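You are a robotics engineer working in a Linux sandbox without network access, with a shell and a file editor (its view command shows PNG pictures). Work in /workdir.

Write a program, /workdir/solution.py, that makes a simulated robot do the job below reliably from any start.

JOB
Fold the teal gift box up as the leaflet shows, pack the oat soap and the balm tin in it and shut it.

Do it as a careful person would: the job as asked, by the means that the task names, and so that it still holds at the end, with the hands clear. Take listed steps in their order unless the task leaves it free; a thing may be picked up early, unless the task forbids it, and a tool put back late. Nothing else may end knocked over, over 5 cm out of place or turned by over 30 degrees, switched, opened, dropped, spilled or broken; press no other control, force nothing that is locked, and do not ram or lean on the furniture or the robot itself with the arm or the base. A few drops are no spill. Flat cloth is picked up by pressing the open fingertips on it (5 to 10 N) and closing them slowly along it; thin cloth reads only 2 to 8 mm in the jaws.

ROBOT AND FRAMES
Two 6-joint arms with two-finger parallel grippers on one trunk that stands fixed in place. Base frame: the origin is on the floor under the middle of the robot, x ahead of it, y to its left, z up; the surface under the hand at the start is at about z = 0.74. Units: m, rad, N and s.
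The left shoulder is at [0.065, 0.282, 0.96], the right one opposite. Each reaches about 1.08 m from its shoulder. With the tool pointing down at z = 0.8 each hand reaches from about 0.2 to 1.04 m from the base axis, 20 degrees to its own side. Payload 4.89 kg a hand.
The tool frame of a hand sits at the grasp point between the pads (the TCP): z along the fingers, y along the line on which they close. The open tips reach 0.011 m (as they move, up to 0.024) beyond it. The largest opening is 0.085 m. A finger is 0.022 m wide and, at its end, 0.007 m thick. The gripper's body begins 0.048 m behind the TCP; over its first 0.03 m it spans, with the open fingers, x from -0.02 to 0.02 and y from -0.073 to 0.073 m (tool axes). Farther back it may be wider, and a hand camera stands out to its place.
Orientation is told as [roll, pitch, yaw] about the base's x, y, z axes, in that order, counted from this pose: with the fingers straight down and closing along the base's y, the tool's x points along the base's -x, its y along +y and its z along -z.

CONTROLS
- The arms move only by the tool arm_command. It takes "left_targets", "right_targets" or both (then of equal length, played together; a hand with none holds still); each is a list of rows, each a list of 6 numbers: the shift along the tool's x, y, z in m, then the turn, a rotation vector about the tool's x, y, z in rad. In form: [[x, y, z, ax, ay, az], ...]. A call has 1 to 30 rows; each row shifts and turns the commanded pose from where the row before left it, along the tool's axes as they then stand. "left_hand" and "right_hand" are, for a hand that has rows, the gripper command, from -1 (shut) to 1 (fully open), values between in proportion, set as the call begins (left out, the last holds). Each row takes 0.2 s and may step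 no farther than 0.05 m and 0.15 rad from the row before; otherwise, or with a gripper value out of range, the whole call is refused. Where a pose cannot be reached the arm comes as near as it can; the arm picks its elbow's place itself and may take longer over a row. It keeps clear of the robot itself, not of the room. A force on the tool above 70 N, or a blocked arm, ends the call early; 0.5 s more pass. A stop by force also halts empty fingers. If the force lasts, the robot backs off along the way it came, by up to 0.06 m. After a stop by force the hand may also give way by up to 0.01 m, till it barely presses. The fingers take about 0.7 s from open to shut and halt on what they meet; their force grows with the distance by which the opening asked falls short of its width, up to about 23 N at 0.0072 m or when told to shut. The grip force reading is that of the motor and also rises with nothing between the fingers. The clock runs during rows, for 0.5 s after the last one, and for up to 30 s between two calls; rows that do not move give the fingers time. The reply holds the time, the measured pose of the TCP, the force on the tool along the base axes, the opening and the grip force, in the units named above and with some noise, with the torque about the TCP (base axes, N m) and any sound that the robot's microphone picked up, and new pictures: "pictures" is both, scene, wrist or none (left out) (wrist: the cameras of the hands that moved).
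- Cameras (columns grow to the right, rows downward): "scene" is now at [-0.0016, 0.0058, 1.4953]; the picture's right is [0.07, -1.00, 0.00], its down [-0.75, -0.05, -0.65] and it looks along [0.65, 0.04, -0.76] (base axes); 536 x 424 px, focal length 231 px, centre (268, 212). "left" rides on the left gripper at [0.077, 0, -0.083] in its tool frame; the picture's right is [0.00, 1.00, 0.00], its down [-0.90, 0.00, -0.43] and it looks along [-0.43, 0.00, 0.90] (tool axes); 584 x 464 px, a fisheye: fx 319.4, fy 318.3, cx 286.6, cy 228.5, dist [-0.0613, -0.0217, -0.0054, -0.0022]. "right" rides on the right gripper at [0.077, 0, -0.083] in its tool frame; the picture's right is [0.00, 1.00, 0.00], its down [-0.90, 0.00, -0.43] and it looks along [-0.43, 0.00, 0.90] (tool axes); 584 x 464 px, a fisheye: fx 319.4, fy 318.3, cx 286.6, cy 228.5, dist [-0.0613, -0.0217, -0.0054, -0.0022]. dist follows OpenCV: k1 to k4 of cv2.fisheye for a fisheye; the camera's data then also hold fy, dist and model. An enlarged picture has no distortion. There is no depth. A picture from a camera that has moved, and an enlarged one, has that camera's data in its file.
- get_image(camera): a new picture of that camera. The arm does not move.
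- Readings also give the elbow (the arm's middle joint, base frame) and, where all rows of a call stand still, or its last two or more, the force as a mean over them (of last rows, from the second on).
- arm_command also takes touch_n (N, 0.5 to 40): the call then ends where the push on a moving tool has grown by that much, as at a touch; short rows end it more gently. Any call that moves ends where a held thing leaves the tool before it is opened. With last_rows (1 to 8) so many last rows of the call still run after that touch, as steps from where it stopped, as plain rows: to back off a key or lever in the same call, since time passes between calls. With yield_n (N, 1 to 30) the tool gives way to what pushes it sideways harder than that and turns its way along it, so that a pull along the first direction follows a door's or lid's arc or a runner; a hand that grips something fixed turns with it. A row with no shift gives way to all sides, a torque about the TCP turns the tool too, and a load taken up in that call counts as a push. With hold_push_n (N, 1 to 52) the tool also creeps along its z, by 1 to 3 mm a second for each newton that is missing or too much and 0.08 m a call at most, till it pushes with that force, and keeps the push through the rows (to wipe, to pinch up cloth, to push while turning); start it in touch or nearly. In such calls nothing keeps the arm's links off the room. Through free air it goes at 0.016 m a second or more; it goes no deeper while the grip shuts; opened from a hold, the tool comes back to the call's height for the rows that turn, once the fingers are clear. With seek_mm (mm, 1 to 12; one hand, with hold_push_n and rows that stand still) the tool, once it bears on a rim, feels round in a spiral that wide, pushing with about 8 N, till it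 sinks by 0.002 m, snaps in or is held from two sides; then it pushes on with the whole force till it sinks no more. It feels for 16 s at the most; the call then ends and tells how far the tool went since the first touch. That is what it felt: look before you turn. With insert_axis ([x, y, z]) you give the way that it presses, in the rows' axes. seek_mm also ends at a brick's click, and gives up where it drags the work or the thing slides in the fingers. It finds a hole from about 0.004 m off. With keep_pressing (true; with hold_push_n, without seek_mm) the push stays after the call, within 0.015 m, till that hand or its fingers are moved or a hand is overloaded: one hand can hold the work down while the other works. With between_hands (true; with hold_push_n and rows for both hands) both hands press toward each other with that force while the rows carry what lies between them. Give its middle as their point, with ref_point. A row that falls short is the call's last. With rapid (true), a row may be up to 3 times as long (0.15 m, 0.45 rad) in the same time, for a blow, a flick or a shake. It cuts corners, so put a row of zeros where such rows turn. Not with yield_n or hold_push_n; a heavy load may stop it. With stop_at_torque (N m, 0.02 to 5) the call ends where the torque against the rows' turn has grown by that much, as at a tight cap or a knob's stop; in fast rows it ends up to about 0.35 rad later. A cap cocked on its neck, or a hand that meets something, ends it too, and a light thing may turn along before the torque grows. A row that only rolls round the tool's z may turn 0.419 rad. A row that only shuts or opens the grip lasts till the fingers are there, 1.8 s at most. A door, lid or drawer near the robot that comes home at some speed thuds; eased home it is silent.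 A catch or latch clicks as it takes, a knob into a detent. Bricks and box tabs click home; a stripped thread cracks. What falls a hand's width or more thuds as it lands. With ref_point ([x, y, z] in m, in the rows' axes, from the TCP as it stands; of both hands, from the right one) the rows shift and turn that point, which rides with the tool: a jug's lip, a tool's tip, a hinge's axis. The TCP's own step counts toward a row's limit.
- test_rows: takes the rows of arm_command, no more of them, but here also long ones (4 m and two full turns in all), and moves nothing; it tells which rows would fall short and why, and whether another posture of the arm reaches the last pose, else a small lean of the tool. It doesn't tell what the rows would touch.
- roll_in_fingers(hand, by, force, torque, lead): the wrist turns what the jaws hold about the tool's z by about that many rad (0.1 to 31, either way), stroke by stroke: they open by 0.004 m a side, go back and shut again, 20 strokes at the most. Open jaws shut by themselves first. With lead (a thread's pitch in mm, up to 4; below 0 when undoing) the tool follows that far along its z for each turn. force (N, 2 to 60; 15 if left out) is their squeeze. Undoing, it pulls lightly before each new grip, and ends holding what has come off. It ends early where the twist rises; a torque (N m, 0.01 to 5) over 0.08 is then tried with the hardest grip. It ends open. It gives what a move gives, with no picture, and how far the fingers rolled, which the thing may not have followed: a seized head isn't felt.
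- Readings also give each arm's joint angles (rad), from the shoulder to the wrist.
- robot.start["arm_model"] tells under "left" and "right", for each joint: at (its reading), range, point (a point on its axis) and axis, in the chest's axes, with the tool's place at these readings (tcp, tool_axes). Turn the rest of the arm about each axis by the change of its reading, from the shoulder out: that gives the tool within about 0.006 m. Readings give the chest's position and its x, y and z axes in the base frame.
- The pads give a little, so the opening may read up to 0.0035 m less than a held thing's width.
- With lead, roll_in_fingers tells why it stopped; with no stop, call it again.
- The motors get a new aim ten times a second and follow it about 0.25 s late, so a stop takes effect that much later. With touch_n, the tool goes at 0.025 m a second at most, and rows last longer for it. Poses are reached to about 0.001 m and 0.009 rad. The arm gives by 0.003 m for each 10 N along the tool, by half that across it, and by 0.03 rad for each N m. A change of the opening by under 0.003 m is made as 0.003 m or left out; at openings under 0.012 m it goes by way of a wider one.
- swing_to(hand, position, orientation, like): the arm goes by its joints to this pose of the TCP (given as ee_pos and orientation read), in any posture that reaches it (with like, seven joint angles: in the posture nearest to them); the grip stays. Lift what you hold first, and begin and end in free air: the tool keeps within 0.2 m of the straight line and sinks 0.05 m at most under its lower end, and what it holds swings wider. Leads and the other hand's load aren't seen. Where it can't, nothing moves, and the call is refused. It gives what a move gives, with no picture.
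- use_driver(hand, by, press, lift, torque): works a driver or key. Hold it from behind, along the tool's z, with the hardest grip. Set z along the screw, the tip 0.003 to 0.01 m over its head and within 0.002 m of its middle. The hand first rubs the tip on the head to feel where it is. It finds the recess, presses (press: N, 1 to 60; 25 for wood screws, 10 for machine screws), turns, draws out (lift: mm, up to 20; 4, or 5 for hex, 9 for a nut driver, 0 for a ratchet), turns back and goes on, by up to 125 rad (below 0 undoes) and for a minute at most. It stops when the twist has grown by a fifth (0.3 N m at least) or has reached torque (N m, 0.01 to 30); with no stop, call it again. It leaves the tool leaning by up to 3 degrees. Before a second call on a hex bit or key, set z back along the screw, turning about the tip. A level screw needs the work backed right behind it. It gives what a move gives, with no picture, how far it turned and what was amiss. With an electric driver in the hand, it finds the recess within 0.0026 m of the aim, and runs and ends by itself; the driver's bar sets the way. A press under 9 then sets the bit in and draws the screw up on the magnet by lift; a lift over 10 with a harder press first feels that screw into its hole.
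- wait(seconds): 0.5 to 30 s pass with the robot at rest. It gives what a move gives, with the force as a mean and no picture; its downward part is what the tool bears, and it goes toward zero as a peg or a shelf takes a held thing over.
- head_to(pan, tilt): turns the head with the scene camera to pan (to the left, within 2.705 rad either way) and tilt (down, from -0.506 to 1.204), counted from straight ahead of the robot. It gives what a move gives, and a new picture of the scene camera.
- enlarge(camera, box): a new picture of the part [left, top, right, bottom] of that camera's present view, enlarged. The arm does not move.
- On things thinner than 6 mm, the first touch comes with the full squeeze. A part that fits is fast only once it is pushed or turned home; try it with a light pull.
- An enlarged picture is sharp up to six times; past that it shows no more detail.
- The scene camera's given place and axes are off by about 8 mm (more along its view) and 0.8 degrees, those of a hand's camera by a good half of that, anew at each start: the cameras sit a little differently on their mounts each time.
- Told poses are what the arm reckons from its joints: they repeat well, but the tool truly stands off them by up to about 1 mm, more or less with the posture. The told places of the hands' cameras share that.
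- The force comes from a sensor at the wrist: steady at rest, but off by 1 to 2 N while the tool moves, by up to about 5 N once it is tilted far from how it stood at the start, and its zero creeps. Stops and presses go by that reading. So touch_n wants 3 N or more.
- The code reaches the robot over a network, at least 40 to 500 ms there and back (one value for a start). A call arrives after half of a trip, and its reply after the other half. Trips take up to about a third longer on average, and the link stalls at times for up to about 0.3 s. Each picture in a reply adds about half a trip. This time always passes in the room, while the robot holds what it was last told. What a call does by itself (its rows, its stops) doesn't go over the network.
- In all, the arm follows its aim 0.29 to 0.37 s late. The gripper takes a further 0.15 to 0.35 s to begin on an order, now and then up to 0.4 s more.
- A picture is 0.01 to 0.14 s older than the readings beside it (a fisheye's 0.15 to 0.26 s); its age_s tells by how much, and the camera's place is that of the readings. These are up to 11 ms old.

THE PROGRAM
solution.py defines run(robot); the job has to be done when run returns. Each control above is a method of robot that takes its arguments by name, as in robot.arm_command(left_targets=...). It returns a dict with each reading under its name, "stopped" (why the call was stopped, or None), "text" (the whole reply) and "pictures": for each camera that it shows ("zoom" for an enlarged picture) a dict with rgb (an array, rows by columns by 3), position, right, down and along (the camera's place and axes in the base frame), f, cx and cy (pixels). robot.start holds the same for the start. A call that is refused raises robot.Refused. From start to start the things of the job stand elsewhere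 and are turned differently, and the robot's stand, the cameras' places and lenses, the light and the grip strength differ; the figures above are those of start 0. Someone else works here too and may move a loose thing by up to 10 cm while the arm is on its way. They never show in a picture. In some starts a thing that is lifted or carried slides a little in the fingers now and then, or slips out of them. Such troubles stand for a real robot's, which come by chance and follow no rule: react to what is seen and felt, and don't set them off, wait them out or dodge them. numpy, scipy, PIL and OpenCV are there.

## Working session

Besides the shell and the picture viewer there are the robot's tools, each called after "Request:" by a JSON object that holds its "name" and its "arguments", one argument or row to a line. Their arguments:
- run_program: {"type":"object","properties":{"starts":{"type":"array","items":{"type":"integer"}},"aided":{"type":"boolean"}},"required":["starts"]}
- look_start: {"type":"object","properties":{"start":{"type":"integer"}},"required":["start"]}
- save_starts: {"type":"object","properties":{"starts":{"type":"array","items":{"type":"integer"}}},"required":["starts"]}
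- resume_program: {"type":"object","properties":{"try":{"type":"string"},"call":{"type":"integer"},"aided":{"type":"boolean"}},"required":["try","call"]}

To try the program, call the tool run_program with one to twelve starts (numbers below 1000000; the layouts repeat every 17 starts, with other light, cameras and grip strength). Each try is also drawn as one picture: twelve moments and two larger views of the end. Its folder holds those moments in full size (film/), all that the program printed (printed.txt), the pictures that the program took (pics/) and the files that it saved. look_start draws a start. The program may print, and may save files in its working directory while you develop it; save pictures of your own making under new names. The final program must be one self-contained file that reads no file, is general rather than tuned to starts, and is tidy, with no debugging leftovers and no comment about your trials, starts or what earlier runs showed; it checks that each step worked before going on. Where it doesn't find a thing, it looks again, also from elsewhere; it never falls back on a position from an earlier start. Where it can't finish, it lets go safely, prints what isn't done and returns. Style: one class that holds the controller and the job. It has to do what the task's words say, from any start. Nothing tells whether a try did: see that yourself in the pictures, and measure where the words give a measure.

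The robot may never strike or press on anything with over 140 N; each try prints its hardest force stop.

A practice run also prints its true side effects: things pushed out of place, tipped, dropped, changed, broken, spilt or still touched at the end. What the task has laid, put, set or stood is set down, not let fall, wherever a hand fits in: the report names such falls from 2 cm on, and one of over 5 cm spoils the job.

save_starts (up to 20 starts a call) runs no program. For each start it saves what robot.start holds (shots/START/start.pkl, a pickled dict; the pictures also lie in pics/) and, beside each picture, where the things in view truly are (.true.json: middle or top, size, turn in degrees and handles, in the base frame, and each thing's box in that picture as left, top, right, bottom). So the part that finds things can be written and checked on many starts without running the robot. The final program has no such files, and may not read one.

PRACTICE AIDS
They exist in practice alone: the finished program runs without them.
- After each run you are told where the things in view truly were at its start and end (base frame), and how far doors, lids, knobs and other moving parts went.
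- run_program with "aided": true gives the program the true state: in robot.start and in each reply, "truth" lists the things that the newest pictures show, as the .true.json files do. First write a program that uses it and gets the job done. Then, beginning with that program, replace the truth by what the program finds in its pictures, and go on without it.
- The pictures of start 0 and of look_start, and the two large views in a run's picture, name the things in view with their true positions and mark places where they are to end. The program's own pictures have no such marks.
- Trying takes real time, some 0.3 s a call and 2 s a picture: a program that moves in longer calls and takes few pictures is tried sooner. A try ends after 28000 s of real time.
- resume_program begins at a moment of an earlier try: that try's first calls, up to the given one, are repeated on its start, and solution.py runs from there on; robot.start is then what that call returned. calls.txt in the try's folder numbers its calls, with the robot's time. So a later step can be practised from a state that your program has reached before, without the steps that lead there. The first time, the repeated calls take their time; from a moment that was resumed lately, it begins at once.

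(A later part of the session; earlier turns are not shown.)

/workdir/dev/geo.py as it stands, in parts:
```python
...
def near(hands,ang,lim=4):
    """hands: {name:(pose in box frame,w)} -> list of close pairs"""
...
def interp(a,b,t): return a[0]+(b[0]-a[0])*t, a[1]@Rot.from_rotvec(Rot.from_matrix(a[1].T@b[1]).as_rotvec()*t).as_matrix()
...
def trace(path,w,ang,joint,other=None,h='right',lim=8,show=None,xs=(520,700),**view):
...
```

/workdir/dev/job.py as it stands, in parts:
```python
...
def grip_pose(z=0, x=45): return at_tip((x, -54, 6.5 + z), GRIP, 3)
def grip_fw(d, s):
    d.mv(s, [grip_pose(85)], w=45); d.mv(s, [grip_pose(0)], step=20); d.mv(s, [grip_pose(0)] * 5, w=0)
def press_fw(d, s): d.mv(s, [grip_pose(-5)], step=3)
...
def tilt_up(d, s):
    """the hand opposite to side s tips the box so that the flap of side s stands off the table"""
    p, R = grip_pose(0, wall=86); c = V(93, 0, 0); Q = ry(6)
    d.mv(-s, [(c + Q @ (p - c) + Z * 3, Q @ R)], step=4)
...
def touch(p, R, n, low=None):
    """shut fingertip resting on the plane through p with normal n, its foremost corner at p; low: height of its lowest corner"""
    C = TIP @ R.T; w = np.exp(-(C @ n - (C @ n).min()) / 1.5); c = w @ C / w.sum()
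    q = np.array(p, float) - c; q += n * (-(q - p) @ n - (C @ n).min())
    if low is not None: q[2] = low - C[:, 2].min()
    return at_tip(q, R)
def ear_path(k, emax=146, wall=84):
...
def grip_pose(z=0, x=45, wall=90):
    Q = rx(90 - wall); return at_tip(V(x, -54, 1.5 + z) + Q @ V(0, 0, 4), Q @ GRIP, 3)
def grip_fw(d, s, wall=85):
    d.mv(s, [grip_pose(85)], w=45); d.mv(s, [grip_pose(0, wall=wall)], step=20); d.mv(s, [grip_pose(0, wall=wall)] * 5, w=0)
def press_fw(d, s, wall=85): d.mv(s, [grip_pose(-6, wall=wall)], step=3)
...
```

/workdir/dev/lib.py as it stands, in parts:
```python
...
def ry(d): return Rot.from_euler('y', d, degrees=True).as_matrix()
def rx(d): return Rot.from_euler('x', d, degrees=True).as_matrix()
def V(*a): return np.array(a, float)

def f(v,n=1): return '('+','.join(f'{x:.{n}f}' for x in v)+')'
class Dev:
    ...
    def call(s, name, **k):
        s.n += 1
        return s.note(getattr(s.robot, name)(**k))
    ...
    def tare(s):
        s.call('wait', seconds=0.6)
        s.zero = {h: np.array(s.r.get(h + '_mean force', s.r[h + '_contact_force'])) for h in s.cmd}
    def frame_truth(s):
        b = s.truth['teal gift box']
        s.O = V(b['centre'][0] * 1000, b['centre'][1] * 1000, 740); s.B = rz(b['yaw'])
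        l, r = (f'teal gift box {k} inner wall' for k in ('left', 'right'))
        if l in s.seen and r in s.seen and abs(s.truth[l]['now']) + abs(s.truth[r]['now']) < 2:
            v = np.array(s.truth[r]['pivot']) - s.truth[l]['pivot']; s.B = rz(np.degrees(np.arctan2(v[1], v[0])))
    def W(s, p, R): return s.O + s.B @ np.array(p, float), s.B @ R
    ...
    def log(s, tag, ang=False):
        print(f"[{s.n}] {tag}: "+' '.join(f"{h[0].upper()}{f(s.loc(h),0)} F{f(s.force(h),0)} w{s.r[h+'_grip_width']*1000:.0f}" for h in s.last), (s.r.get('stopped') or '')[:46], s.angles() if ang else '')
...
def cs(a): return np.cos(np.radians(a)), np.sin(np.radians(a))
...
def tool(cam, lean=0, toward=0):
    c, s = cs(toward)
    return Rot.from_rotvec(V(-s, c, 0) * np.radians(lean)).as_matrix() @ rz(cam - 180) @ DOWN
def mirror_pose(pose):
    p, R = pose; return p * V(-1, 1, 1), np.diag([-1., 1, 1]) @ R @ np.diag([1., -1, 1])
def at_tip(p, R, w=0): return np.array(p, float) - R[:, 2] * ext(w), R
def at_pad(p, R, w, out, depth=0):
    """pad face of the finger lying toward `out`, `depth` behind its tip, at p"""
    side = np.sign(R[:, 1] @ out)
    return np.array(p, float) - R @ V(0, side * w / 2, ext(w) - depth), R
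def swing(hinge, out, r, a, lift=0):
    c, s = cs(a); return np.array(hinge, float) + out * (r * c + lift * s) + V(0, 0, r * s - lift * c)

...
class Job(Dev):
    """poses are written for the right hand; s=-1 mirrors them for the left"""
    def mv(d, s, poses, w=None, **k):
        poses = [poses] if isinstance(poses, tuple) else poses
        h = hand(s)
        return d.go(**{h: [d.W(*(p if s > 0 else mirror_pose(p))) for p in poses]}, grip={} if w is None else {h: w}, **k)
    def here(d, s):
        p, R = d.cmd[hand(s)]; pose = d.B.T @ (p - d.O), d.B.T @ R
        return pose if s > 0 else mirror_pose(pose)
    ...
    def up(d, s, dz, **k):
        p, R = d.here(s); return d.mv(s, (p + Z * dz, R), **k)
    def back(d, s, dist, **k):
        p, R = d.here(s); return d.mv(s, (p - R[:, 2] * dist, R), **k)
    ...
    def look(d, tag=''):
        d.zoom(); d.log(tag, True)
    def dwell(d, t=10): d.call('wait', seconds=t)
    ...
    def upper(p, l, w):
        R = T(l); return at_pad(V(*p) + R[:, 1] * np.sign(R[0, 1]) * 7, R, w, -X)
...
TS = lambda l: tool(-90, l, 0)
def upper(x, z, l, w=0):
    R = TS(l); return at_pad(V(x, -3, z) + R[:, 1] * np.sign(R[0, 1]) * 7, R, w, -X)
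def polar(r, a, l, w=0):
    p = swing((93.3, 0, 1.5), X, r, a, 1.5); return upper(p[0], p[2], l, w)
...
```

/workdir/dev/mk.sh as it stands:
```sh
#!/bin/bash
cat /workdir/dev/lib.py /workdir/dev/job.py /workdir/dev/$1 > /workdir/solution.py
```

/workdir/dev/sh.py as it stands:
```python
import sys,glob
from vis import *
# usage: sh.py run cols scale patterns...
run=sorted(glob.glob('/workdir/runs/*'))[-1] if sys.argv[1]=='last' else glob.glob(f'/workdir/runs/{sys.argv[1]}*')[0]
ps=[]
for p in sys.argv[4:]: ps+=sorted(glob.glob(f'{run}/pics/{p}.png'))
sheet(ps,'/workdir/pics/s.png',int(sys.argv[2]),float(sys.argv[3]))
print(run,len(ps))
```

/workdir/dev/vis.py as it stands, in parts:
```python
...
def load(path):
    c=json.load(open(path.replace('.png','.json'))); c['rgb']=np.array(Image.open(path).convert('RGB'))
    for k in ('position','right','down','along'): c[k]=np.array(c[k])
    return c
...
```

Request:
{"name": "resume_program", "arguments": {
  "try": "036_start13",
  "call": 119,
  "aided": true
}}

```text
start 13: the program ran to its end; ended at 285 s after 18 calls; force stops 0; side effects: gift box is still touched; gift box front is still touched; picture: runs/037_start13/film.png
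truly, at the start (base frame, m): teal gift box middle [0.625, -0.059, 0.741], turned -86.0 degrees; oat soap middle [0.769, 0.23, 0.749], turned -104.0 degrees; teal gift box inside top [0.629, -0.059, 0.743], turned -86.0 degrees; balm tin middle [0.658, -0.347, 0.749], turned -82.0 degrees; teal gift box left inner wall middle [0.61, 0.134, 0.741], turned to 0.0 degrees (shut 90.0, open 0.0); teal gift box right inner wall middle [0.64, -0.253, 0.741], turned to 0.0 degrees (shut 90.0, open 0.0); teal gift box left wall top middle [0.612, 0.1, 0.741], turned to 0.0 degrees (shut 90.0, open 0.0); teal gift box right wall top middle [0.637, -0.219, 0.741], turned to 0.0 degrees (shut 90.0, open 0.0); teal gift box left outer wall middle [0.615, 0.065, 0.741], turned to -0.0 degrees (shut 90.0, open 0.0); teal gift box left back ear middle [0.7, 0.061, 0.741], turned to 0.0 degrees (shut 90.0, open 0.0); teal gift box right outer wall middle [0.634, -0.184, 0.741], turned to -0.0 degrees (shut 90.0, open 0.0); teal gift box right front ear middle [0.55, -0.179, 0.741], turned to -0.0 degrees (shut 90.0, open 0.0); teal gift box left front ear middle [0.532, 0.048, 0.741], turned to -0.0 degrees (shut 90.0, open 0.0); teal gift box right back ear middle [0.717, -0.166, 0.741], turned to 0.0 degrees (shut 90.0, open 0.0); teal gift box left lid wing middle [0.786, 0.059, 0.741], turned to 0.0 degrees (shut 90.0, open 0.0); teal gift box right lid wing middle [0.802, -0.151, 0.741], turned to 0.0 degrees (shut 90.0, open 0.0)
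truly, at the end (base frame, m): teal gift box middle [0.569, -0.002, 0.742], turned -93.0 degrees; teal gift box inside top [0.573, -0.003, 0.743], turned -93.0 degrees; balm tin middle [0.658, -0.347, 0.749], turned -82.0 degrees; teal gift box front wall middle [0.514, 0.0, 0.773], turned to 87.9 degrees (shut 90.0, open 0.0); teal gift box left front ear middle [0.517, 0.114, 0.771], turned to -6.1 degrees (shut 90.0, open 0.0); teal gift box right lid wing middle [0.622, -0.11, 0.857], turned to 1.5 degrees (shut 90.0, open 0.0); teal gift box right wall top middle [0.564, -0.092, 0.805], turned to 76.4 degrees (shut 90.0, open 0.0); teal gift box left outer wall middle [0.575, 0.122, 0.742], turned to 0.7 degrees (shut 90.0, open 0.0); teal gift box right inner wall middle [0.565, -0.089, 0.775], turned to 102.8 degrees (shut 90.0, open 0.0); teal gift box right outer wall middle [0.564, -0.096, 0.773], turned to 89.7 degrees (shut 90.0, open 0.0); teal gift box right front ear middle [0.533, -0.091, 0.772], turned to 89.5 degrees (shut 90.0, open 0.0); teal gift box right back ear middle [0.597, -0.094, 0.773], turned to 89.5 degrees (shut 90.0, open 0.0); teal gift box lid middle [0.628, -0.005, 0.857], turned to 3.4 degrees (shut 90.0, open 0.0); teal gift box back wall middle [0.625, -0.005, 0.773], turned to 86.0 degrees (shut 90.0, open 0.0); teal gift box left wall top middle [0.577, 0.157, 0.742], turned to 0.5 degrees (shut 90.0, open 0.0); teal gift box tuck flap middle [0.629, -0.005, 0.937], turned to 0.0 degrees (shut 90.0, open 0.0)
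truly, parts that move: teal gift box left inner wall turns from 90 (shut) to 0 (open) degrees: 0 at the start, 0 to 0.3 on the way, 0.3 at the end; teal gift box right inner wall turns from 90 (shut) to 0 (open) degrees: 0 at the start, 0 to 110.5 on the way, 102.8 at the end; teal gift box left wall top turns from 90 (shut) to 0 (open) degrees: 0 at the start, -0.2 to 0.5 on the way, 0.5 at the end; teal gift box right wall top turns from 90 (shut) to 0 (open) degrees: 0 at the start, 0 to 98.9 on the way, 76.4 at the end; teal gift box left outer wall turns from 90 (shut) to 0 (open) degrees: -0 at the start, -0 to 4.6 on the way, 0.7 at the end; teal gift box left back ear turns from 90 (shut) to 0 (open) degrees: 0 at the start, -9.8 to 0 on the way, -9.8 at the end; teal gift box right outer wall turns from 90 (shut) to 0 (open) degrees: -0 at the start, -0 to 90.4 on the way, 89.7 at the end; teal gift box right front ear turns from 90 (shut) to 0 (open) degrees: -0 at the start, -0 to 90.3 on the way, 89.5 at the end
[3] low: R(79,-2,32) F(1,-2,11) w41  BW=86 FW=88 LBE=-10 LFE=-6 lid=3 RBE=90 RFE=90 RIW=57 ROW=90 RWT=99 |(0,0,1) y-93 t0
[5] w32: R(81,-3,31) F(-0,1,5) w35  BW=86 FW=88 LBE=-10 LFE=-6 lid=3 RBE=90 RFE=90 RIW=73 ROW=90 RWT=90 |(0,0,1) y-93 t0
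[7] w24: R(85,-3,32) F(-4,-0,5) w26  BW=86 FW=88 LBE=-10 LFE=-6 lid=3 RBE=90 RFE=90 RIW=95 ROW=90 RWT=75 |(0,0,1) y-93 t0
[9] w0: R(90,-3,33) F(-3,-1,6) w13  BW=86 FW=88 LBE=-10 LFE=-6 lid=3 RBE=90 RFE=90 RIW=110 ROW=90 RWT=70 |(0,0,2) y-93 t0
[11] upright: R(91,-3,33) F(-1,2,0) w9  BW=86 FW=88 LBE=-10 LFE=-6 lid=3 RBE=90 RFE=90 RIW=110 ROW=90 RWT=70 |(0,0,2) y-93 t0
[13] z6: R(91,-3,33) F(0,-2,8) w9  BW=86 FW=88 LBE=-10 LFE=-6 lid=3 RBE=90 RFE=90 RIW=110 ROW=90 RWT=70 |(0,0,1) y-93 t0
[15] z3: R(91,-3,33) F(1,-1,15) w9  BW=86 FW=88 LBE=-10 LFE=-6 lid=3 RBE=90 RFE=90 RIW=110 ROW=90 RWT=70 |(0,0,1) y-93 t0
[18] up: R(92,-4,137) F(-0,-0,-0) w30  BW=86 FW=88 LFE=-6 lid=3 RBE=90 RFE=90 RIW=103 ROW=90 RWT=76 |(0,0,2) y-93 t0
```

```bash
cd /workdir/dev; cat >> job.py <<'E'
def side_roll(d, s):
    d.mv(s, [upper(250, 110, 40), upper(250, 12, 40)], w=0); tilt_up(d, s)
    d.mv(s, [upper(210, 12, 40)], step=15); d.mv(-s, [grip_pose(0, wall=88), grip_pose(-6, wall=88)], step=3); d.look('under')
    d.mv(s, [polar(r, a, l) for a, r, l in ((15, 116, 40), (30, 114, 42), (45, 113, 46), (60, 112, 50))], step=25)
    d.mv(s, [polar(112, 60, 50, 50)] * 3 + [polar(110, a, 50, 50) for a in (75, 90)], w=50, step=15)
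    arm = lambda t: swing((91.8, 0, 64.5), X, 45, 90 + t, 1.5)
    low = lambda z, l, w=50: at_pad((95.3, -3, z), TS(l), w, X)
    d.mv(s, [upper(*arm(t)[::2], 50, 50) for t in (15, 30)] + [low(z, l) for z, l in ((56, 46), (54, 38), (51, 30), (48, 20), (43, 12), (38, 5), (32, 2))], step=15); d.look('B4')
    P = lambda l, w, z=9: at_pad((95.3, -3, z + 38), TS(l), w, X, depth=38)
    d.mv(s, [P(0, 44, 30)] * 2 + [P(-4, 42, 22), P(-8, 42, 10)], w=42, step=8); d.look('low')
    d.mv(s, [P(-8, 36), P(-8, 32), P(-8, 30)], w=30)
    d.mv(s, [P(-8, 24), P(-8, 15), P(-8, 15), P(-4, 12), P(0, 10), P(0, 10, 5), P(0, 10, 3)], w=0); d.look('squeezed')
    d.mv(s, [d.here(s)] * 4, w=30); d.up(s, 80); d.look('up')
def seat(d, s):
    d.mv(s, [at_tip((90, -3, 80), tool(-90))] * 3, w=0); d.mv(s, at_tip((90, -3, 62), tool(-90)), step=4); d.look('seat')
    d.mv(s, [at_tip((90, -3, 80), tool(-90)), at_tip((170, -3, 130), tool(-90))]); d.look('seated')
def do_ears(d, s):
    for k in (1, -1):
        path = ear_path(k); p, R = path[0]
        d.mv(s, [(p + X * 90 + Z * 90, R), (p + X * 45 + Z * 20, R) if k > 0 else (p + Z * 60, R)], w=0)
        d.mv(s, path, step=20); d.dwell(10)
        d.mv(s, path[-2:3:-1]); d.back(s, 70); d.look('ear')
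def free_fw(d, s, wall=88):
    d.mv(s, [grip_pose(0, wall=wall)]); d.mv(s, [grip_pose(0, wall=wall)] * 4, w=30); d.mv(s, [grip_pose(90), grip_pose(120, 170)])
E
cat > e23.py <<'E'
def run(robot):
    d = Job(robot); d.call('get_image',camera='scene'); d.frame_truth(); d.last=['right']; s=1
    d.cmd['left']=d.W(*mirror_pose(grip_pose(-6,wall=88)))
    seat(d,1); free_fw(d,-1); d.look('free'); d.frame_truth()
    grip_fw(d,1,88); press_fw(d,1,88); do_ears(d,-1); side_roll(d,-1); seat(d,-1); free_fw(d,1); d.look('done')
E
./mk.sh e23.py; tail -2 ../runs/037_start13/calls.txt
```

```text
136 284.1 s arm_command
137 284.4 s enlarge
```

Request:
{"name": "resume_program", "arguments": {
  "try": "037_start13",
  "call": 137,
  "aided": true
}}

```text
start 13: the program ran to its end; ended at 396 s after 52 calls; force stops 0; side effects: none; picture: runs/038_start13/film.png
truly, at the start (base frame, m): teal gift box middle [0.625, -0.059, 0.741], turned -86.0 degrees; oat soap middle [0.769, 0.23, 0.749], turned -104.0 degrees; teal gift box inside top [0.629, -0.059, 0.743], turned -86.0 degrees; balm tin middle [0.658, -0.347, 0.749], turned -82.0 degrees; teal gift box left inner wall middle [0.61, 0.134, 0.741], turned to 0.0 degrees (shut 90.0, open 0.0); teal gift box right inner wall middle [0.64, -0.253, 0.741], turned to 0.0 degrees (shut 90.0, open 0.0); teal gift box left wall top middle [0.612, 0.1, 0.741], turned to 0.0 degrees (shut 90.0, open 0.0); teal gift box right wall top middle [0.637, -0.219, 0.741], turned to 0.0 degrees (shut 90.0, open 0.0); teal gift box left outer wall middle [0.615, 0.065, 0.741], turned to -0.0 degrees (shut 90.0, open 0.0); teal gift box left back ear middle [0.7, 0.061, 0.741], turned to 0.0 degrees (shut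 90.0, open 0.0); teal gift box right outer wall middle [0.634, -0.184, 0.741], turned to -0.0 degrees (shut 90.0, open 0.0); teal gift box right front ear middle [0.55, -0.179, 0.741], turned to -0.0 degrees (shut 90.0, open 0.0); teal gift box left front ear middle [0.532, 0.048, 0.741], turned to -0.0 degrees (shut 90.0, open 0.0); teal gift box right back ear middle [0.717, -0.166, 0.741], turned to 0.0 degrees (shut 90.0, open 0.0); teal gift box left lid wing middle [0.786, 0.059, 0.741], turned to 0.0 degrees (shut 90.0, open 0.0); teal gift box right lid wing middle [0.802, -0.151, 0.741], turned to 0.0 degrees (shut 90.0, open 0.0)
truly, at the end (base frame, m): teal gift box middle [0.571, -0.003, 0.741], turned -93.0 degrees; oat soap middle [0.769, 0.23, 0.749], turned -104.0 degrees; teal gift box inside top [0.575, -0.003, 0.743], turned -93.0 degrees; balm tin middle [0.658, -0.347, 0.749], turned -82.0 degrees; teal gift box left lid wing middle [0.629, 0.099, 0.857], turned to 0.0 degrees (shut 90.0, open 0.0); teal gift box left wall top middle [0.576, 0.087, 0.805], turned to 81.0 degrees (shut 90.0, open 0.0); teal gift box right wall top middle [0.566, -0.093, 0.805], turned to 81.2 degrees (shut 90.0, open 0.0); teal gift box right lid wing middle [0.617, -0.111, 0.857], turned to 1.4 degrees (shut 90.0, open 0.0); teal gift box left outer wall middle [0.576, 0.091, 0.773], turned to 89.6 degrees (shut 90.0, open 0.0); teal gift box left inner wall middle [0.575, 0.084, 0.775], turned to 98.2 degrees (shut 90.0, open 0.0); teal gift box left front ear middle [0.545, 0.089, 0.772], turned to 89.5 degrees (shut 90.0, open 0.0); teal gift box left back ear middle [0.606, 0.086, 0.772], turned to 89.5 degrees (shut 90.0, open 0.0); teal gift box right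 outer wall middle [0.566, -0.096, 0.773], turned to 89.6 degrees (shut 90.0, open 0.0); teal gift box right inner wall middle [0.566, -0.089, 0.775], turned to 98.1 degrees (shut 90.0, open 0.0); teal gift box lid middle [0.624, -0.006, 0.857], turned to 2.9 degrees (shut 90.0, open 0.0); teal gift box tuck flap middle [0.621, -0.005, 0.937], turned to 0.0 degrees (shut 90.0, open 0.0)
truly, parts that move: teal gift box left inner wall turns from 90 (shut) to 0 (open) degrees: 0 at the start, 0 to 109.8 on the way, 98.2 at the end; teal gift box right inner wall turns from 90 (shut) to 0 (open) degrees: 0 at the start, 0 to 110.5 on the way, 98.1 at the end; teal gift box left wall top turns from 90 (shut) to 0 (open) degrees: 0 at the start, 0 to 99.5 on the way, 81 at the end; teal gift box right wall top turns from 90 (shut) to 0 (open) degrees: 0 at the start, 0 to 98.9 on the way, 81.2 at the end; teal gift box left outer wall turns from 90 (shut) to 0 (open) degrees: -0 at the start, -0 to 90.4 on the way, 89.6 at the end; teal gift box left back ear turns from 90 (shut) to 0 (open) degrees: 0 at the start, -9.8 to 144.5 on the way, 89.5 at the end; teal gift box right outer wall turns from 90 (shut) to 0 (open) degrees: -0 at the start, -0 to 90.4 on the way, 89.6 at the end; teal gift box right front ear turns from 90 (shut) to 0 (open) degrees: -0 at the start, -0 to 90.3 on the way, 89.5 at the end
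  ! 3 {'heard': 'click, click'}
[4] seat: R(89,-2,91) F(-1,-1,11) w0  BW=88 FW=88 LBE=-10 LFE=-6 lid=3 RFE=90 RIW=98 ROW=90 RWT=81 |(0,0,1) y-93 t0
[6] seated: R(170,-3,154) F(-1,-0,0) w0  BW=88 FW=88 LBE=-10 LFE=-6 lid=3 RFE=90 RIW=98 ROW=90 RWT=81 |(0,0,2) y-93 t0
[10] free: L(-175,-55,150) F(2,1,-1) w30  LBE=-10 LFE=-6 lid=3 RFE=90 RIW=98 ROW=90 RWT=81 |(-0,1,1) y-93 t0
[20] ear: L(-178,22,90) F(4,3,0) w0  BW=89 FW=89 LBE=85 LFE=-6 RFE=90 RIW=98 ROW=90 RWT=81 |(-0,1,2) y-93 t1
[26] ear: L(-131,-35,128) F(0,1,-0) w0  BW=89 FW=89 LBE=85 LFE=90 RFE=90 RIW=98 ROW=90 RWT=81 |(-0,1,2) y-93 t1
[31] under: R(51,-55,29) F(2,-2,13) w3  BW=89 FW=89 LBE=85 LFE=90 LIW=4 LOW=9 LWT=5 lid=3 RFE=90 RIW=98 ROW=90 RWT=81 |(1,0,2) y-93 t1
[35] B4: L(-70,-4,54) F(1,2,3) w50  BW=89 FW=88 LBE=90 LFE=90 LIW=26 LOW=90 LWT=100 RFE=90 RIW=98 ROW=90 RWT=81 |(1,1,2) y-93 t0
[37] low: L(-77,-4,32) F(-3,-1,9) w43  BW=89 FW=88 LBE=90 LFE=90 LIW=55 LOW=90 LWT=99 RFE=90 RIW=98 ROW=90 RWT=81 |(1,1,1) y-93 t0
[40] squeezed: L(-89,-4,34) F(-1,-3,16) w9  BW=89 FW=88 LBE=90 LFE=90 LIW=110 LOW=90 LWT=71 RFE=90 RIW=98 ROW=90 RWT=81 |(1,1,1) y-93 t0
[43] up: L(-89,-5,108) F(0,-0,0) w30  FW=88 LBE=90 LFE=90 LIW=101 LOW=90 LWT=78 lid=3 RFE=90 RIW=98 ROW=90 RWT=81 |(1,1,2) y-93 t0
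  ! 45 {'heard': 'click, click'}
[46] seat: L(-88,-4,90) F(0,-1,10) w0  FW=88 LBE=90 LFE=90 LIW=98 LOW=90 LWT=81 lid=3 RFE=90 RIW=98 ROW=90 RWT=81 |(1,1,1) y-93 t0
[48] seated: L(-169,-4,154) F(0,-0,0) w0  BW=89 FW=88 LFE=90 LIW=98 LOW=90 LWT=81 lid=3 RFE=90 RIW=98 ROW=90 RWT=81 |(1,1,2) y-93 t0
[52] done: R(176,-53,149) F(-1,0,1) w30  LBE=90 LFE=90 LIW=98 LOW=90 LWT=81 lid=3 RFE=90 RIW=98 ROW=90 RWT=81 |(1,1,1) y-93 t0
```

```bash
cd /workdir/dev
python3 sh.py 038 2 1 '16[0-9]_zoom' '189_zoom'; tail -1 ../runs/038_start13/calls.txt; python3 - <<'E'
import json
for t in json.load(open('/workdir/shots/13/pics/000_scene.true.json')) if isinstance(json.load(open('/workdir/shots/13/pics/000_scene.true.json')),list) else json.load(open('/workdir/shots/13/pics/000_scene.true.json'))['things']:
    if any(k in t['name'] for k in ('soap','tin','inside','lid','flap')) or t['name']=='teal gift box': print(t)
E
```

```text
189 395.7 s enlarge
{'name': 'teal gift box', 'centre': [0.625, -0.059, 0.741], 'size': [0.186, 0.108, 0.003], 'yaw': -86.0, 'tilt': 0, 'foot_top_z': [0.74, 0.743], 'box': [225, 256, 273, 285]}
{'name': 'oat soap', 'centre': [0.769, 0.23, 0.749], 'size': [0.074, 0.046, 0.019], 'yaw': -104.0, 'tilt': 0, 'foot_top_z': [0.74, 0.759], 'box': [170, 248, 190, 259]}
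{'name': 'teal gift box inside', 'top': [0.629, -0.059, 0.743], 'size': [0.142, 0.081], 'yaw': -86.0}
{'name': 'balm tin', 'centre': [0.658, -0.347, 0.749], 'size': [0.048, 0.048, 0.019], 'yaw': -82.0, 'tilt': 0, 'foot_top_z': [0.74, 0.759], 'box': [305, 248, 316, 259]}
{'name': 'teal gift box left lid wing', 'centre': [0.786, 0.059, 0.741], 'handles': [[0.795, 0.082, 0.741]], 'moves': 'turns', 'axis': [1.0, 0.08, 0.0], 'pivot': [0.786, 0.035, 0.741], 'now': 0.0, 'shut_open': [90.0, 0.0], 'box': [212, 239, 225, 254]}
{'name': 'teal gift box right lid wing', 'centre': [0.802, -0.151, 0.741], 'handles': [[0.814, -0.173, 0.741]], 'moves': 'turns', 'axis': [-1.0, -0.08, 0.0], 'pivot': [0.798, -0.128, 0.741], 'now': 0.0, 'shut_open': [90.0, 0.0], 'box': [256, 233, 269, 247]}Traceback (most recent call last):
  File "/workdir/dev/sh.py", line 7, in <module>
    sheet(ps,'/workdir/pics/s.png',int(sys.argv[2]),float(sys.argv[3]))
    ~~~~~^^^^^^^^^^^^^^^^^^^^^^^^^^^^^^^^^^^^^^^^^^^^^^^^^^^^^^^^^^^^^^
  File "/workdir/dev/vis.py", line 24, in sheet
    w=max(i.width for i in ims);h=max(i.height for i in ims)
ValueError: max() iterable argument is empty
```

View /workdir/pics/s.png

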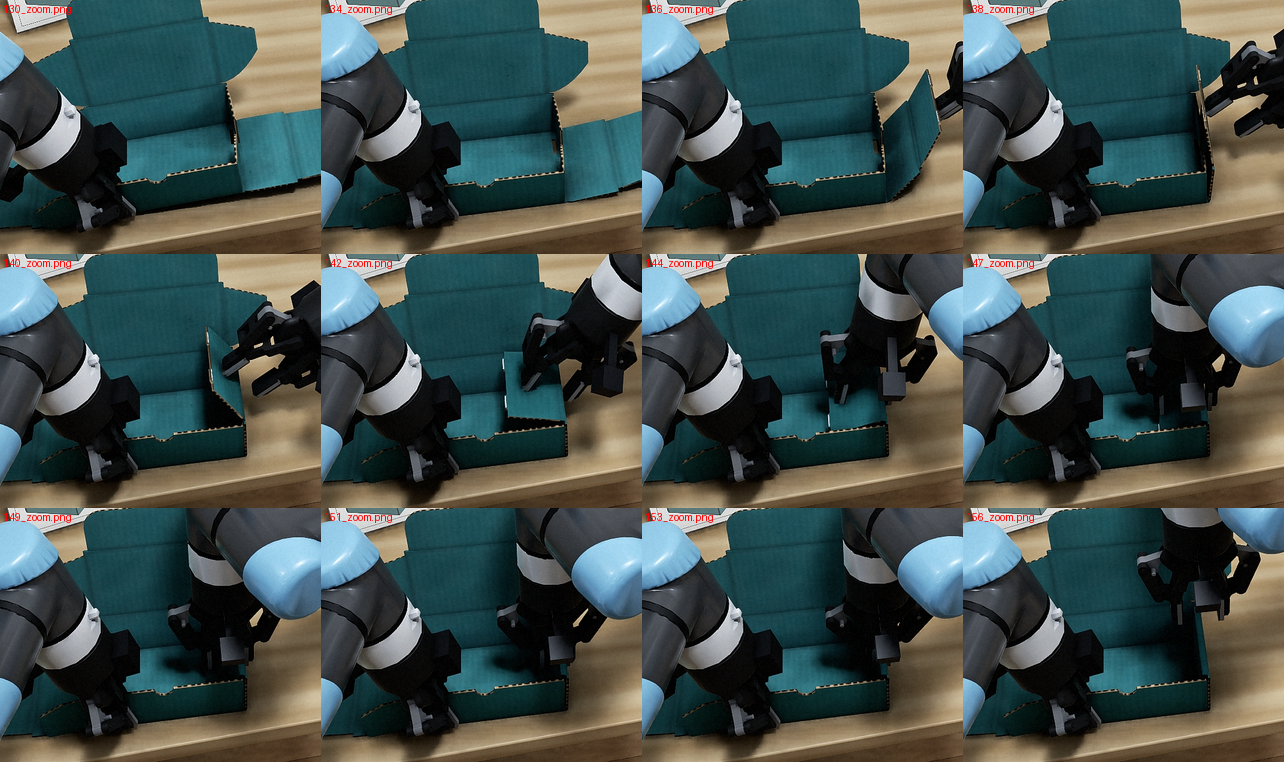

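```bash
cd /workdir/dev; cat >> job.py <<'E'
def item_local(d, name, s):
    t = d.truth[name]; p = d.B.T @ (np.array(t['centre']) * 1000 - d.O)
    a = t['yaw'] - np.degrees(np.arctan2(d.B[1, 0], d.B[0, 0]))
    return p[0] * s, p[1], a * s
def place_pose(x, y, z, w, side=0): return at_tip((x, y, z + w / 2 * abs(cs(side)[1])), ry(side) @ tool(-90, 15, -90), w)
def pack(d, s, name, w, x0, l0, x1, l1, y=8):
    x, yy, a = item_local(d, name, s); cam = a % 180 - 180 if 'soap' in name else -90
    R = tool(cam, 15, cam); P = lambda z: at_tip((x, yy, z), R, w)
    d.mv(s, [P(120)], w=80); d.mv(s, [P(40), P(7)], step=25); d.mv(s, [P(7)] * 5, w=w - 6); d.tare(); d.log('gripped')
    d.mv(s, [P(30), P(110)], step=25); d.tare(); d.log('lifted')
    d.mv(s, [place_pose(x0 + 130, y - 50, 110, w), place_pose(x0, y - 20, 110, w), place_pose(x0, y, 60, w, l0), place_pose(x0, y, 20, w, l0)], step=25)
    d.mv(s, [place_pose(x0, y, 9.5, w, l0)], step=5); d.look('down')
    d.mv(s, [d.here(s)] * 3, w=w + 6)
    d.mv(s, [place_pose(x1 + 2, y, 9.5, w + 6, l1)], step=6, turn=.08); d.look('pushed')
    p, R = place_pose(x1 + 3, y, 9.5, w + 6, l1)
    d.mv(s, [(p - R[:, 2] * 40, R), place_pose(x0, y - 30, 110, w), place_pose(200, -50, 130, w)], step=25); d.look('packed')
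    print(name, f(item_local(d, name, 1)))
def wing_path(emax=152):
    out = []
    for e in (-25, 0, 20, 40, 60, 80, 100, 116, 132, emax):
        c, n = cs(e); r = 41; z = 104
        toward = np.interp(e, [0, 90, 145], [40, -30, -75]); R = tool(toward, np.interp(e, [30, 90, 145], [46, 34, 26]), toward)
        nrm = V(n, c, 0); y = np.interp(e, [-25, 0, 20, 90, 150], [54, 53, 48, 53, 57])
        out.append(touch(V(82 + r * c, y - r * n, z) + nrm * 1.5, R, nrm, z))
    return out
def do_wing(d, s, emax=152):
    path = wing_path(emax); p, R = path[0]
    d.mv(s, [(p + V(90, -60, 50), R), (p + X * 70 + Z * 20, R)], w=0)
    d.mv(s, path[:4], step=20); d.look('40'); d.mv(s, path[4:7], step=20); d.look('100'); d.mv(s, path[7:], step=20); d.look('wing'); d.dwell(10)
    d.mv(s, path[-2:3:-1]); d.back(s, 70); d.look('rel')
def wall_hold(z=0): return touch((89, -12, 67 + z), tool(0, 35, 0), Z)
def hinge_at(lid): c, n = cs(lid); return V(0, 54 - 104.5 * n, 64.5 + 104.5 * c)
def flap_pinch(x, lid, b, r=12, w=8):
    R = rx(lid + b) @ tool(0); return at_tip(hinge_at(lid) + X * x - R[:, 2] * r, R, w)
def corner(x, lid, b, r=30, rl=30):
    """open jaws over the corner between lid and flap: returns pose and width"""
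    H = hinge_at(lid) + X * x; Ql, Qf = rx(lid), rx(lid + b)
    a = H + Ql @ V(0, 1.5, -rl); c = H + Qf @ V(0, 1.5, r); u = a - c; w = np.linalg.norm(u)
    return at_tip((a + c) / 2, rx(np.degrees(np.arctan2(u[2], u[1]))) @ tool(0), w), w
E
cat > t2.py <<'E'
from geo import *
exec(open('job.py').read())
M=mirror_pose
A={'BW':89,'FW':89,'lid':3}
for k in 'LR': A.update({k+'FE':90,k+'BE':90,k+'OW':90,k+'WT':81,k+'IW':98})
print('soap'); 
for p,w in ((place_pose(20,-12,110,46),46),(place_pose(20,8,60,46),46),(place_pose(20,8,9.5,52),52),(place_pose(32,8,9.5,52,-10),52),(place_pose(43,8,9.5,52,-20),52),(place_pose(27,8,9.5,54,-6),54)): print(near({'r':(p,w)},A,12))
import geo
_n=geo.near
geo.near=lambda *a:' '.join(t for t in _n(*a).split() if not(t.startswith('l.')))
print('wing'); trace(wing_path(),0,A,'RLW',(M(grip_pose(0,wall=88)),3),lim=10,xs=(515,705))
print('wing, wall holder'); trace(wing_path()[-2:],0,A,None,(M(wall_hold()),0),lim=10,xs=(515,705))
A.update(RLW=90,LLW=90)
print(_n({'l':(M(wall_hold()),0)},A,10),'|',_n({'l':(M(wall_hold()),0)},dict(A,lid=60,TF=110),10),'|',_n({'l':(M(wall_hold()),0)},dict(A,lid=90,TF=90),10))
oh=(M(wall_hold()),0)
for b in (0,30,45,60): trace([flap_pinch(10,0,b)],8,dict(A,lid=0,TF=b),None,oh,lim=6,xs=(515,705))
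for l,b in ((0,35),(0,60),(10,80),(30,95),(50,108),(58,112),(66,112)):
    p,w=corner(10,l,b); print(l,b,round(w),'lean',round(np.degrees(np.arctan2(p[1][1,2],-p[1][2,2]))),end=' '); trace([p],w,dict(A,lid=l,TF=b),None,oh,lim=6,xs=(515,705))
E
python3 t2.py
```

```text
soap


r.pad+:table=7 r.pad+:base=4 r.back+:base=11 r.pad-:table=7 r.pad-:base=4 r.back-:base=11 r.knuck-:RFE=11 r.knuck-:RWT=10 r.knuck-:RIW=7 r.coup-:RFE=10 r.coup-:ROW=11 r.coup-:RWT=6 r.coup-:RIW=4
r.pad+:table=5 r.pad+:base=2 r.back+:table=12 r.back+:base=9 r.knuck-:ROW=10 r.knuck-:RWT=5 r.knuck-:RIW=3 r.coup-:RFE=12 r.coup-:ROW=11 r.coup-:RWT=5 r.coup-:RIW=4
r.pad+:table=4 r.pad+:base=1 r.back+:table=10 r.back+:base=7 r.pad-:RIW=10 r.back-:RFE=11 r.back-:RBE=11 r.back-:RIW=7 r.knuck-:RWT=11 r.knuck-:RIW=11 r.coup-:RWT=10 r.coup-:RIW=11
r.pad+:table=6 r.pad+:base=3 r.back+:base=10 r.pad-:base=9 r.knuck-:RFE=9 r.knuck-:ROW=11 r.knuck-:RWT=6 r.knuck-:RIW=4 r.coup-:RFE=9 r.coup-:ROW=11 r.coup-:RWT=5 r.coup-:RIW=4
wing
0 None   q7=-2.4
1 None r.pad+:RLW=-0 r.back+:RLW=0 r.pad-:RLW=5  q7=-2.4
2 27 r.pad+:RLW=-0 r.back+:RLW=2 r.pad-:RLW=4  q7=-2.2
3 44 r.pad+:RLW=-0 r.back+:RLW=2 r.pad-:RLW=4  q7=-1.8
4 62 r.pad+:RLW=0 r.back+:RLW=3 r.pad-:RLW=4  q7=-1.4
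5 80 r.pad+:RLW=-0 r.back+:RLW=3 r.pad-:RLW=4  q7=-1.0
6 100 r.pad+:RLW=-0 r.back+:RLW=3 r.pad-:RLW=3  q7=-0.6
7 117 r.pad+:RLW=0 r.back+:RLW=3 r.pad-:RLW=3  q7=-0.3
8 134 r.pad+:RLW=-0 r.back+:RLW=3 r.pad-:RLW=2  q7=-0.0
9 157 r.pad+:RLW=0 r.back+:RLW=5 r.pad-:RLW=1 r.back-:RLW=8  q7=0.2
wing, wall holder
0 None   q7=-0.0
1 None   q7=0.2
l.pad+:LOW=4 l.pad+:LWT=0 l.pad+:LIW=2 l.pad+:LLW=10 l.back+:LWT=8 l.back+:LIW=9 l.back+:LLW=8 l.knuck+:LLW=6 l.pad-:LOW=4 l.pad-:LWT=0 l.pad-:LIW=2 l.back-:LWT=8 l.back-:LIW=9 | l.pad+:lid=2 l.pad+:LOW=4 l.pad+:LWT=0 l.pad+:LIW=2 l.pad+:LLW=-1 l.back+:lid=3 l.back+:LWT=8 l.back+:LIW=9 l.back+:LLW=-1 l.pad-:lid=4 l.pad-:LOW=4 l.pad-:LWT=0 l.pad-:LIW=2 l.pad-:LLW=-1 l.back-:lid=10 l.back-:LWT=8 l.back-:LIW=9 l.back-:LLW=-1 l.knuck-:lid=8 l.knuck-:LLW=7 | l.pad+:lid=4 l.pad+:LOW=4 l.pad+:LWT=0 l.pad+:LIW=2 l.pad+:LLW=4 l.back+:LWT=8 l.back+:LIW=9 l.pad-:lid=4 l.pad-:LOW=4 l.pad-:LWT=0 l.pad-:LIW=2 l.pad-:LLW=4 l.back-:LWT=8 l.back-:LIW=9
0 None r.pad+:TF=6 r.pad-:TF=-1 r.back-:TF=6 r.knuck-:TF=-0  q7=-1.1
0 None r.pad+:TF=5 r.pad-:TF=-1 r.back-:TF=6 r.knuck-:TF=-0  q7=-1.0
0 None r.pad+:TF=5 r.pad-:TF=-0 r.knuck-:TF=0  q7=-1.1
0 None r.pad+:TF=4 r.knuck+:TF=6 r.pad-:TF=0 r.knuck-:TF=1  q7=-1.2
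0 35 58 lean -73 0 None r.pad+:TF=-1 r.back+:TF=6 r.pad-:lid=-1  UNREACH515:354 UNREACH705:392 q7=3.1
0 60 53 lean -60 0 None r.pad+:TF=-1 r.pad-:lid=-1  UNREACH705:394 q7=-1.4
10 80 48 lean -40 0 None r.pad+:TF=-1 r.pad-:lid=-1  UNREACH705:383 q7=-1.3
30 95 43 lean -13 0 None r.pad+:TF=0 r.pad-:lid=-1  q7=-1.1
50 108 38 lean 14 0 None r.pad+:TF=1 r.pad-:lid=-1  q7=-1.0
58 112 36 lean 24 0 None r.pad+:TF=1 r.pad-:lid=-1  q7=-1.0
66 112 36 lean 32 0 None r.pad+:TF=1 r.pad-:lid=-1  q7=-1.0
```

```bash
cd /workdir/dev; cat >> job.py <<'E'
def wall_hold(z=0): return at_pad((91, -36, 66.5 + z), tool(-90, 38, 0), 30, -X)
def on_flap(x, lid, b, r, w, lean):
    """front finger of the open hand on the outer face of the tuck flap"""
    Q = rx(lid + b); R = rx(lean) @ tool(0); n = Q @ Y
    p = hinge_at(lid) + X * x + Q @ V(0, 1.5, r); fwd = rx(lean) @ -Y
    return at_pad(p - fwd * 7 * (fwd @ n < 0), R, w, -Y)
def on_lid(x, lid, l, w, lean, dz=0):
    R = rx(lean) @ tool(0); n = rx(lid) @ Y; back = rx(lean) @ Y
    return at_pad(hinge_at(lid) + X * x + rx(lid) @ V(0, 1.5, -l) + Z * dz - back * 7 * (back @ n < 0), R, w, Y)
B_PATH = ((0, 15, 50, -5), (0, 40, 47, -5), (2, 60, 43, -5), (4, 80, 40, -5), (10, 92, 38, -5), (22, 98, 38, -5), (35, 105, 38, -2))
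def do_flap(d):
    d.mv(-1, [wall_hold(60), wall_hold(10)], w=30); d.mv(-1, wall_hold(-4), step=4)
    p, R = flap_pinch(0, 1, 0)
    d.mv(1, [(p + V(150, -30, 80), R), (p + Z * 70, R)], w=40); d.mv(1, (p, R), step=20); d.mv(1, [(p, R)] * 4, w=8); d.look('pinch')
    d.mv(1, [flap_pinch(0, 1, b) for b in range(10, 61, 10)]); d.look('bent')
    d.mv(1, [flap_pinch(0, 1, b) for b in (50, 40, 33)]); d.mv(1, [d.here(1)] * 3, w=30); d.back(1, 60); d.look('rel')
    d.mv(-1, [wall_hold(30), wall_hold(90)]); p, R = d.here(-1); d.mv(-1, (p + X * 90, R))
    path = [on_flap(0, l, b, r, 56, lean) for l, b, r, lean in B_PATH]; p, R = path[0]
    d.mv(1, [(p + V(0, -20, 40), R), (p + V(0, 15, 30), R), (p + V(0, 8, 0), R)], w=56)
    d.mv(1, path[:4], step=12); d.look('80'); d.mv(1, path[4:], step=12); d.look('35/105')
    d.mv(1, [on_flap(0, 38, 107, 38, 48, 2)] * 3, w=48); d.look('w48')
    d.mv(1, [on_flap(0, 43, 112, 38, 45, 9), on_flap(0, 48, 118, 38, 42, 17), on_flap(0, 52, 118, 38, 42, 21)], w=42); d.look('w42')
    d.mv(1, [on_flap(0, l, 118, 38, 42, l - 31) for l in (56, 60, 65)]); d.look('entered')
    d.mv(1, [on_lid(0, l, 38, 42, lean) for l, lean in ((66, 20), (68, 8), (71, -3), (76, -10))]); d.look('76')
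    d.mv(1, [on_lid(0, l, 38, 42, -10) for l in (83, 90)] + [on_lid(0, 90, 38, 42, -10, -3)], step=6); d.look('down')
    d.up(1, 60, step=15); d.look('off'); d.dwell(5); d.look('later')
E
cat > t2.py <<'E'
from geo import *
exec(open('job.py').read())
M=mirror_pose
A={'BW':90,'FW':89,'RLW':90,'LLW':90}
for k in 'LR': A.update({k+'FE':90,k+'BE':90,k+'OW':90,k+'WT':81,k+'IW':98})
oh=(M(wall_hold()),30); print(near({'l':oh},A,8)); print(near({'l':oh,'r':(flap_pinch(0,1,60),8)},dict(A,TF=60),3))
for l,b,r,lean,w in [(*p,56) for p in B_PATH]+[(38,107,38,2,48),(48,118,38,17,42),(65,118,38,34,42)]:
    print(l,b,end=' '); trace([on_flap(0,l,b,r,w,lean)],w,dict(A,lid=l,TF=b),None,None,lim=9,xs=(515,705))
for l,lean,b in ((65,34,118),(66,20,108),(68,8,103),(71,-3,101),(76,-10,99),(90,-10,90)):
    print(l,b,end=' '); trace([on_lid(0,l,38,42,lean)],42,dict(A,lid=l,TF=b),None,None,lim=9,xs=(515,705))
E
python3 t2.py
cat > e24.py <<'E'
def run(robot):
    d = Job(robot); d.call('get_image',camera='scene'); d.frame_truth(); d.last=['right']
    d.mv(1,(V(260,-50,170),tool(-60)))
    pack(d,-1,'oat soap',46,18,0,42,-18); d.mv(-1,(V(260,-50,170),tool(-60)))
    pack(d,1,'balm tin',48,25,-6,27,-6); d.frame_truth()
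    grip_fw(d,-1,88); press_fw(d,-1,88); do_wing(d,1); d.mv(1,(V(230,-50,190),tool(-40))); free_fw(d,-1)
    grip_fw(d,1,88); press_fw(d,1,88); do_wing(d,-1); d.mv(-1,(V(230,-50,190),tool(-40))); free_fw(d,1); d.look('wings')
E
./mk.sh e24.py
```

```text
l.pad-:FW=7 l.pad-:LFE=5 l.pad-:LOW=2 l.pad-:LWT=0 l.pad-:LIW=3
l.pad-:LOW=2 l.pad-:LWT=0 l.pad-:LIW=3 r.pad-:TF=1 r.knuck-:TF=2
0 15 0 None r.pad+:TF=-0 r.back+:TF=0  q7=-1.1
0 40 0 None r.pad+:TF=-0 r.back+:TF=1  q7=-1.1
2 60 0 None r.pad+:TF=-0 r.back+:TF=4  q7=-1.1
4 80 0 None r.pad+:TF=-0 r.back+:TF=7  q7=-1.1
10 92 0 None r.pad+:TF=0 r.back+:TF=9  q7=-1.1
22 98 0 None r.pad+:TF=0  q7=-1.1
35 105 0 None r.pad+:TF=0 r.pad-:lid=6  q7=-1.0
38 107 0 None r.pad+:TF=-0 r.pad-:lid=1  q7=-1.0
48 118 0 None r.pad+:TF=0 r.pad-:lid=0  q7=-1.0
65 118 0 None r.pad+:FW=8 r.pad+:TF=0 r.back+:FW=5 r.pad-:lid=0  q7=-1.0
65 118 0 None r.pad+:FW=7 r.pad+:TF=0 r.back+:FW=5 r.pad-:lid=0  q7=-1.0
66 108 0 None r.pad+:TF=-0 r.pad-:lid=-0  q7=-1.0
68 103 0 None r.pad+:lid=8 r.pad+:TF=1 r.pad-:lid=-0  q7=-1.0
71 101 0 None r.pad+:lid=5 r.pad+:TF=3 r.pad-:lid=-0 r.back-:lid=9  q7=-1.0
76 99 0 None r.pad+:lid=4 r.pad+:TF=3 r.pad-:lid=-0 r.back-:lid=7  q7=-1.1
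90 90 0 None r.pad-:lid=-0 r.back-:lid=6  q7=-1.1
```

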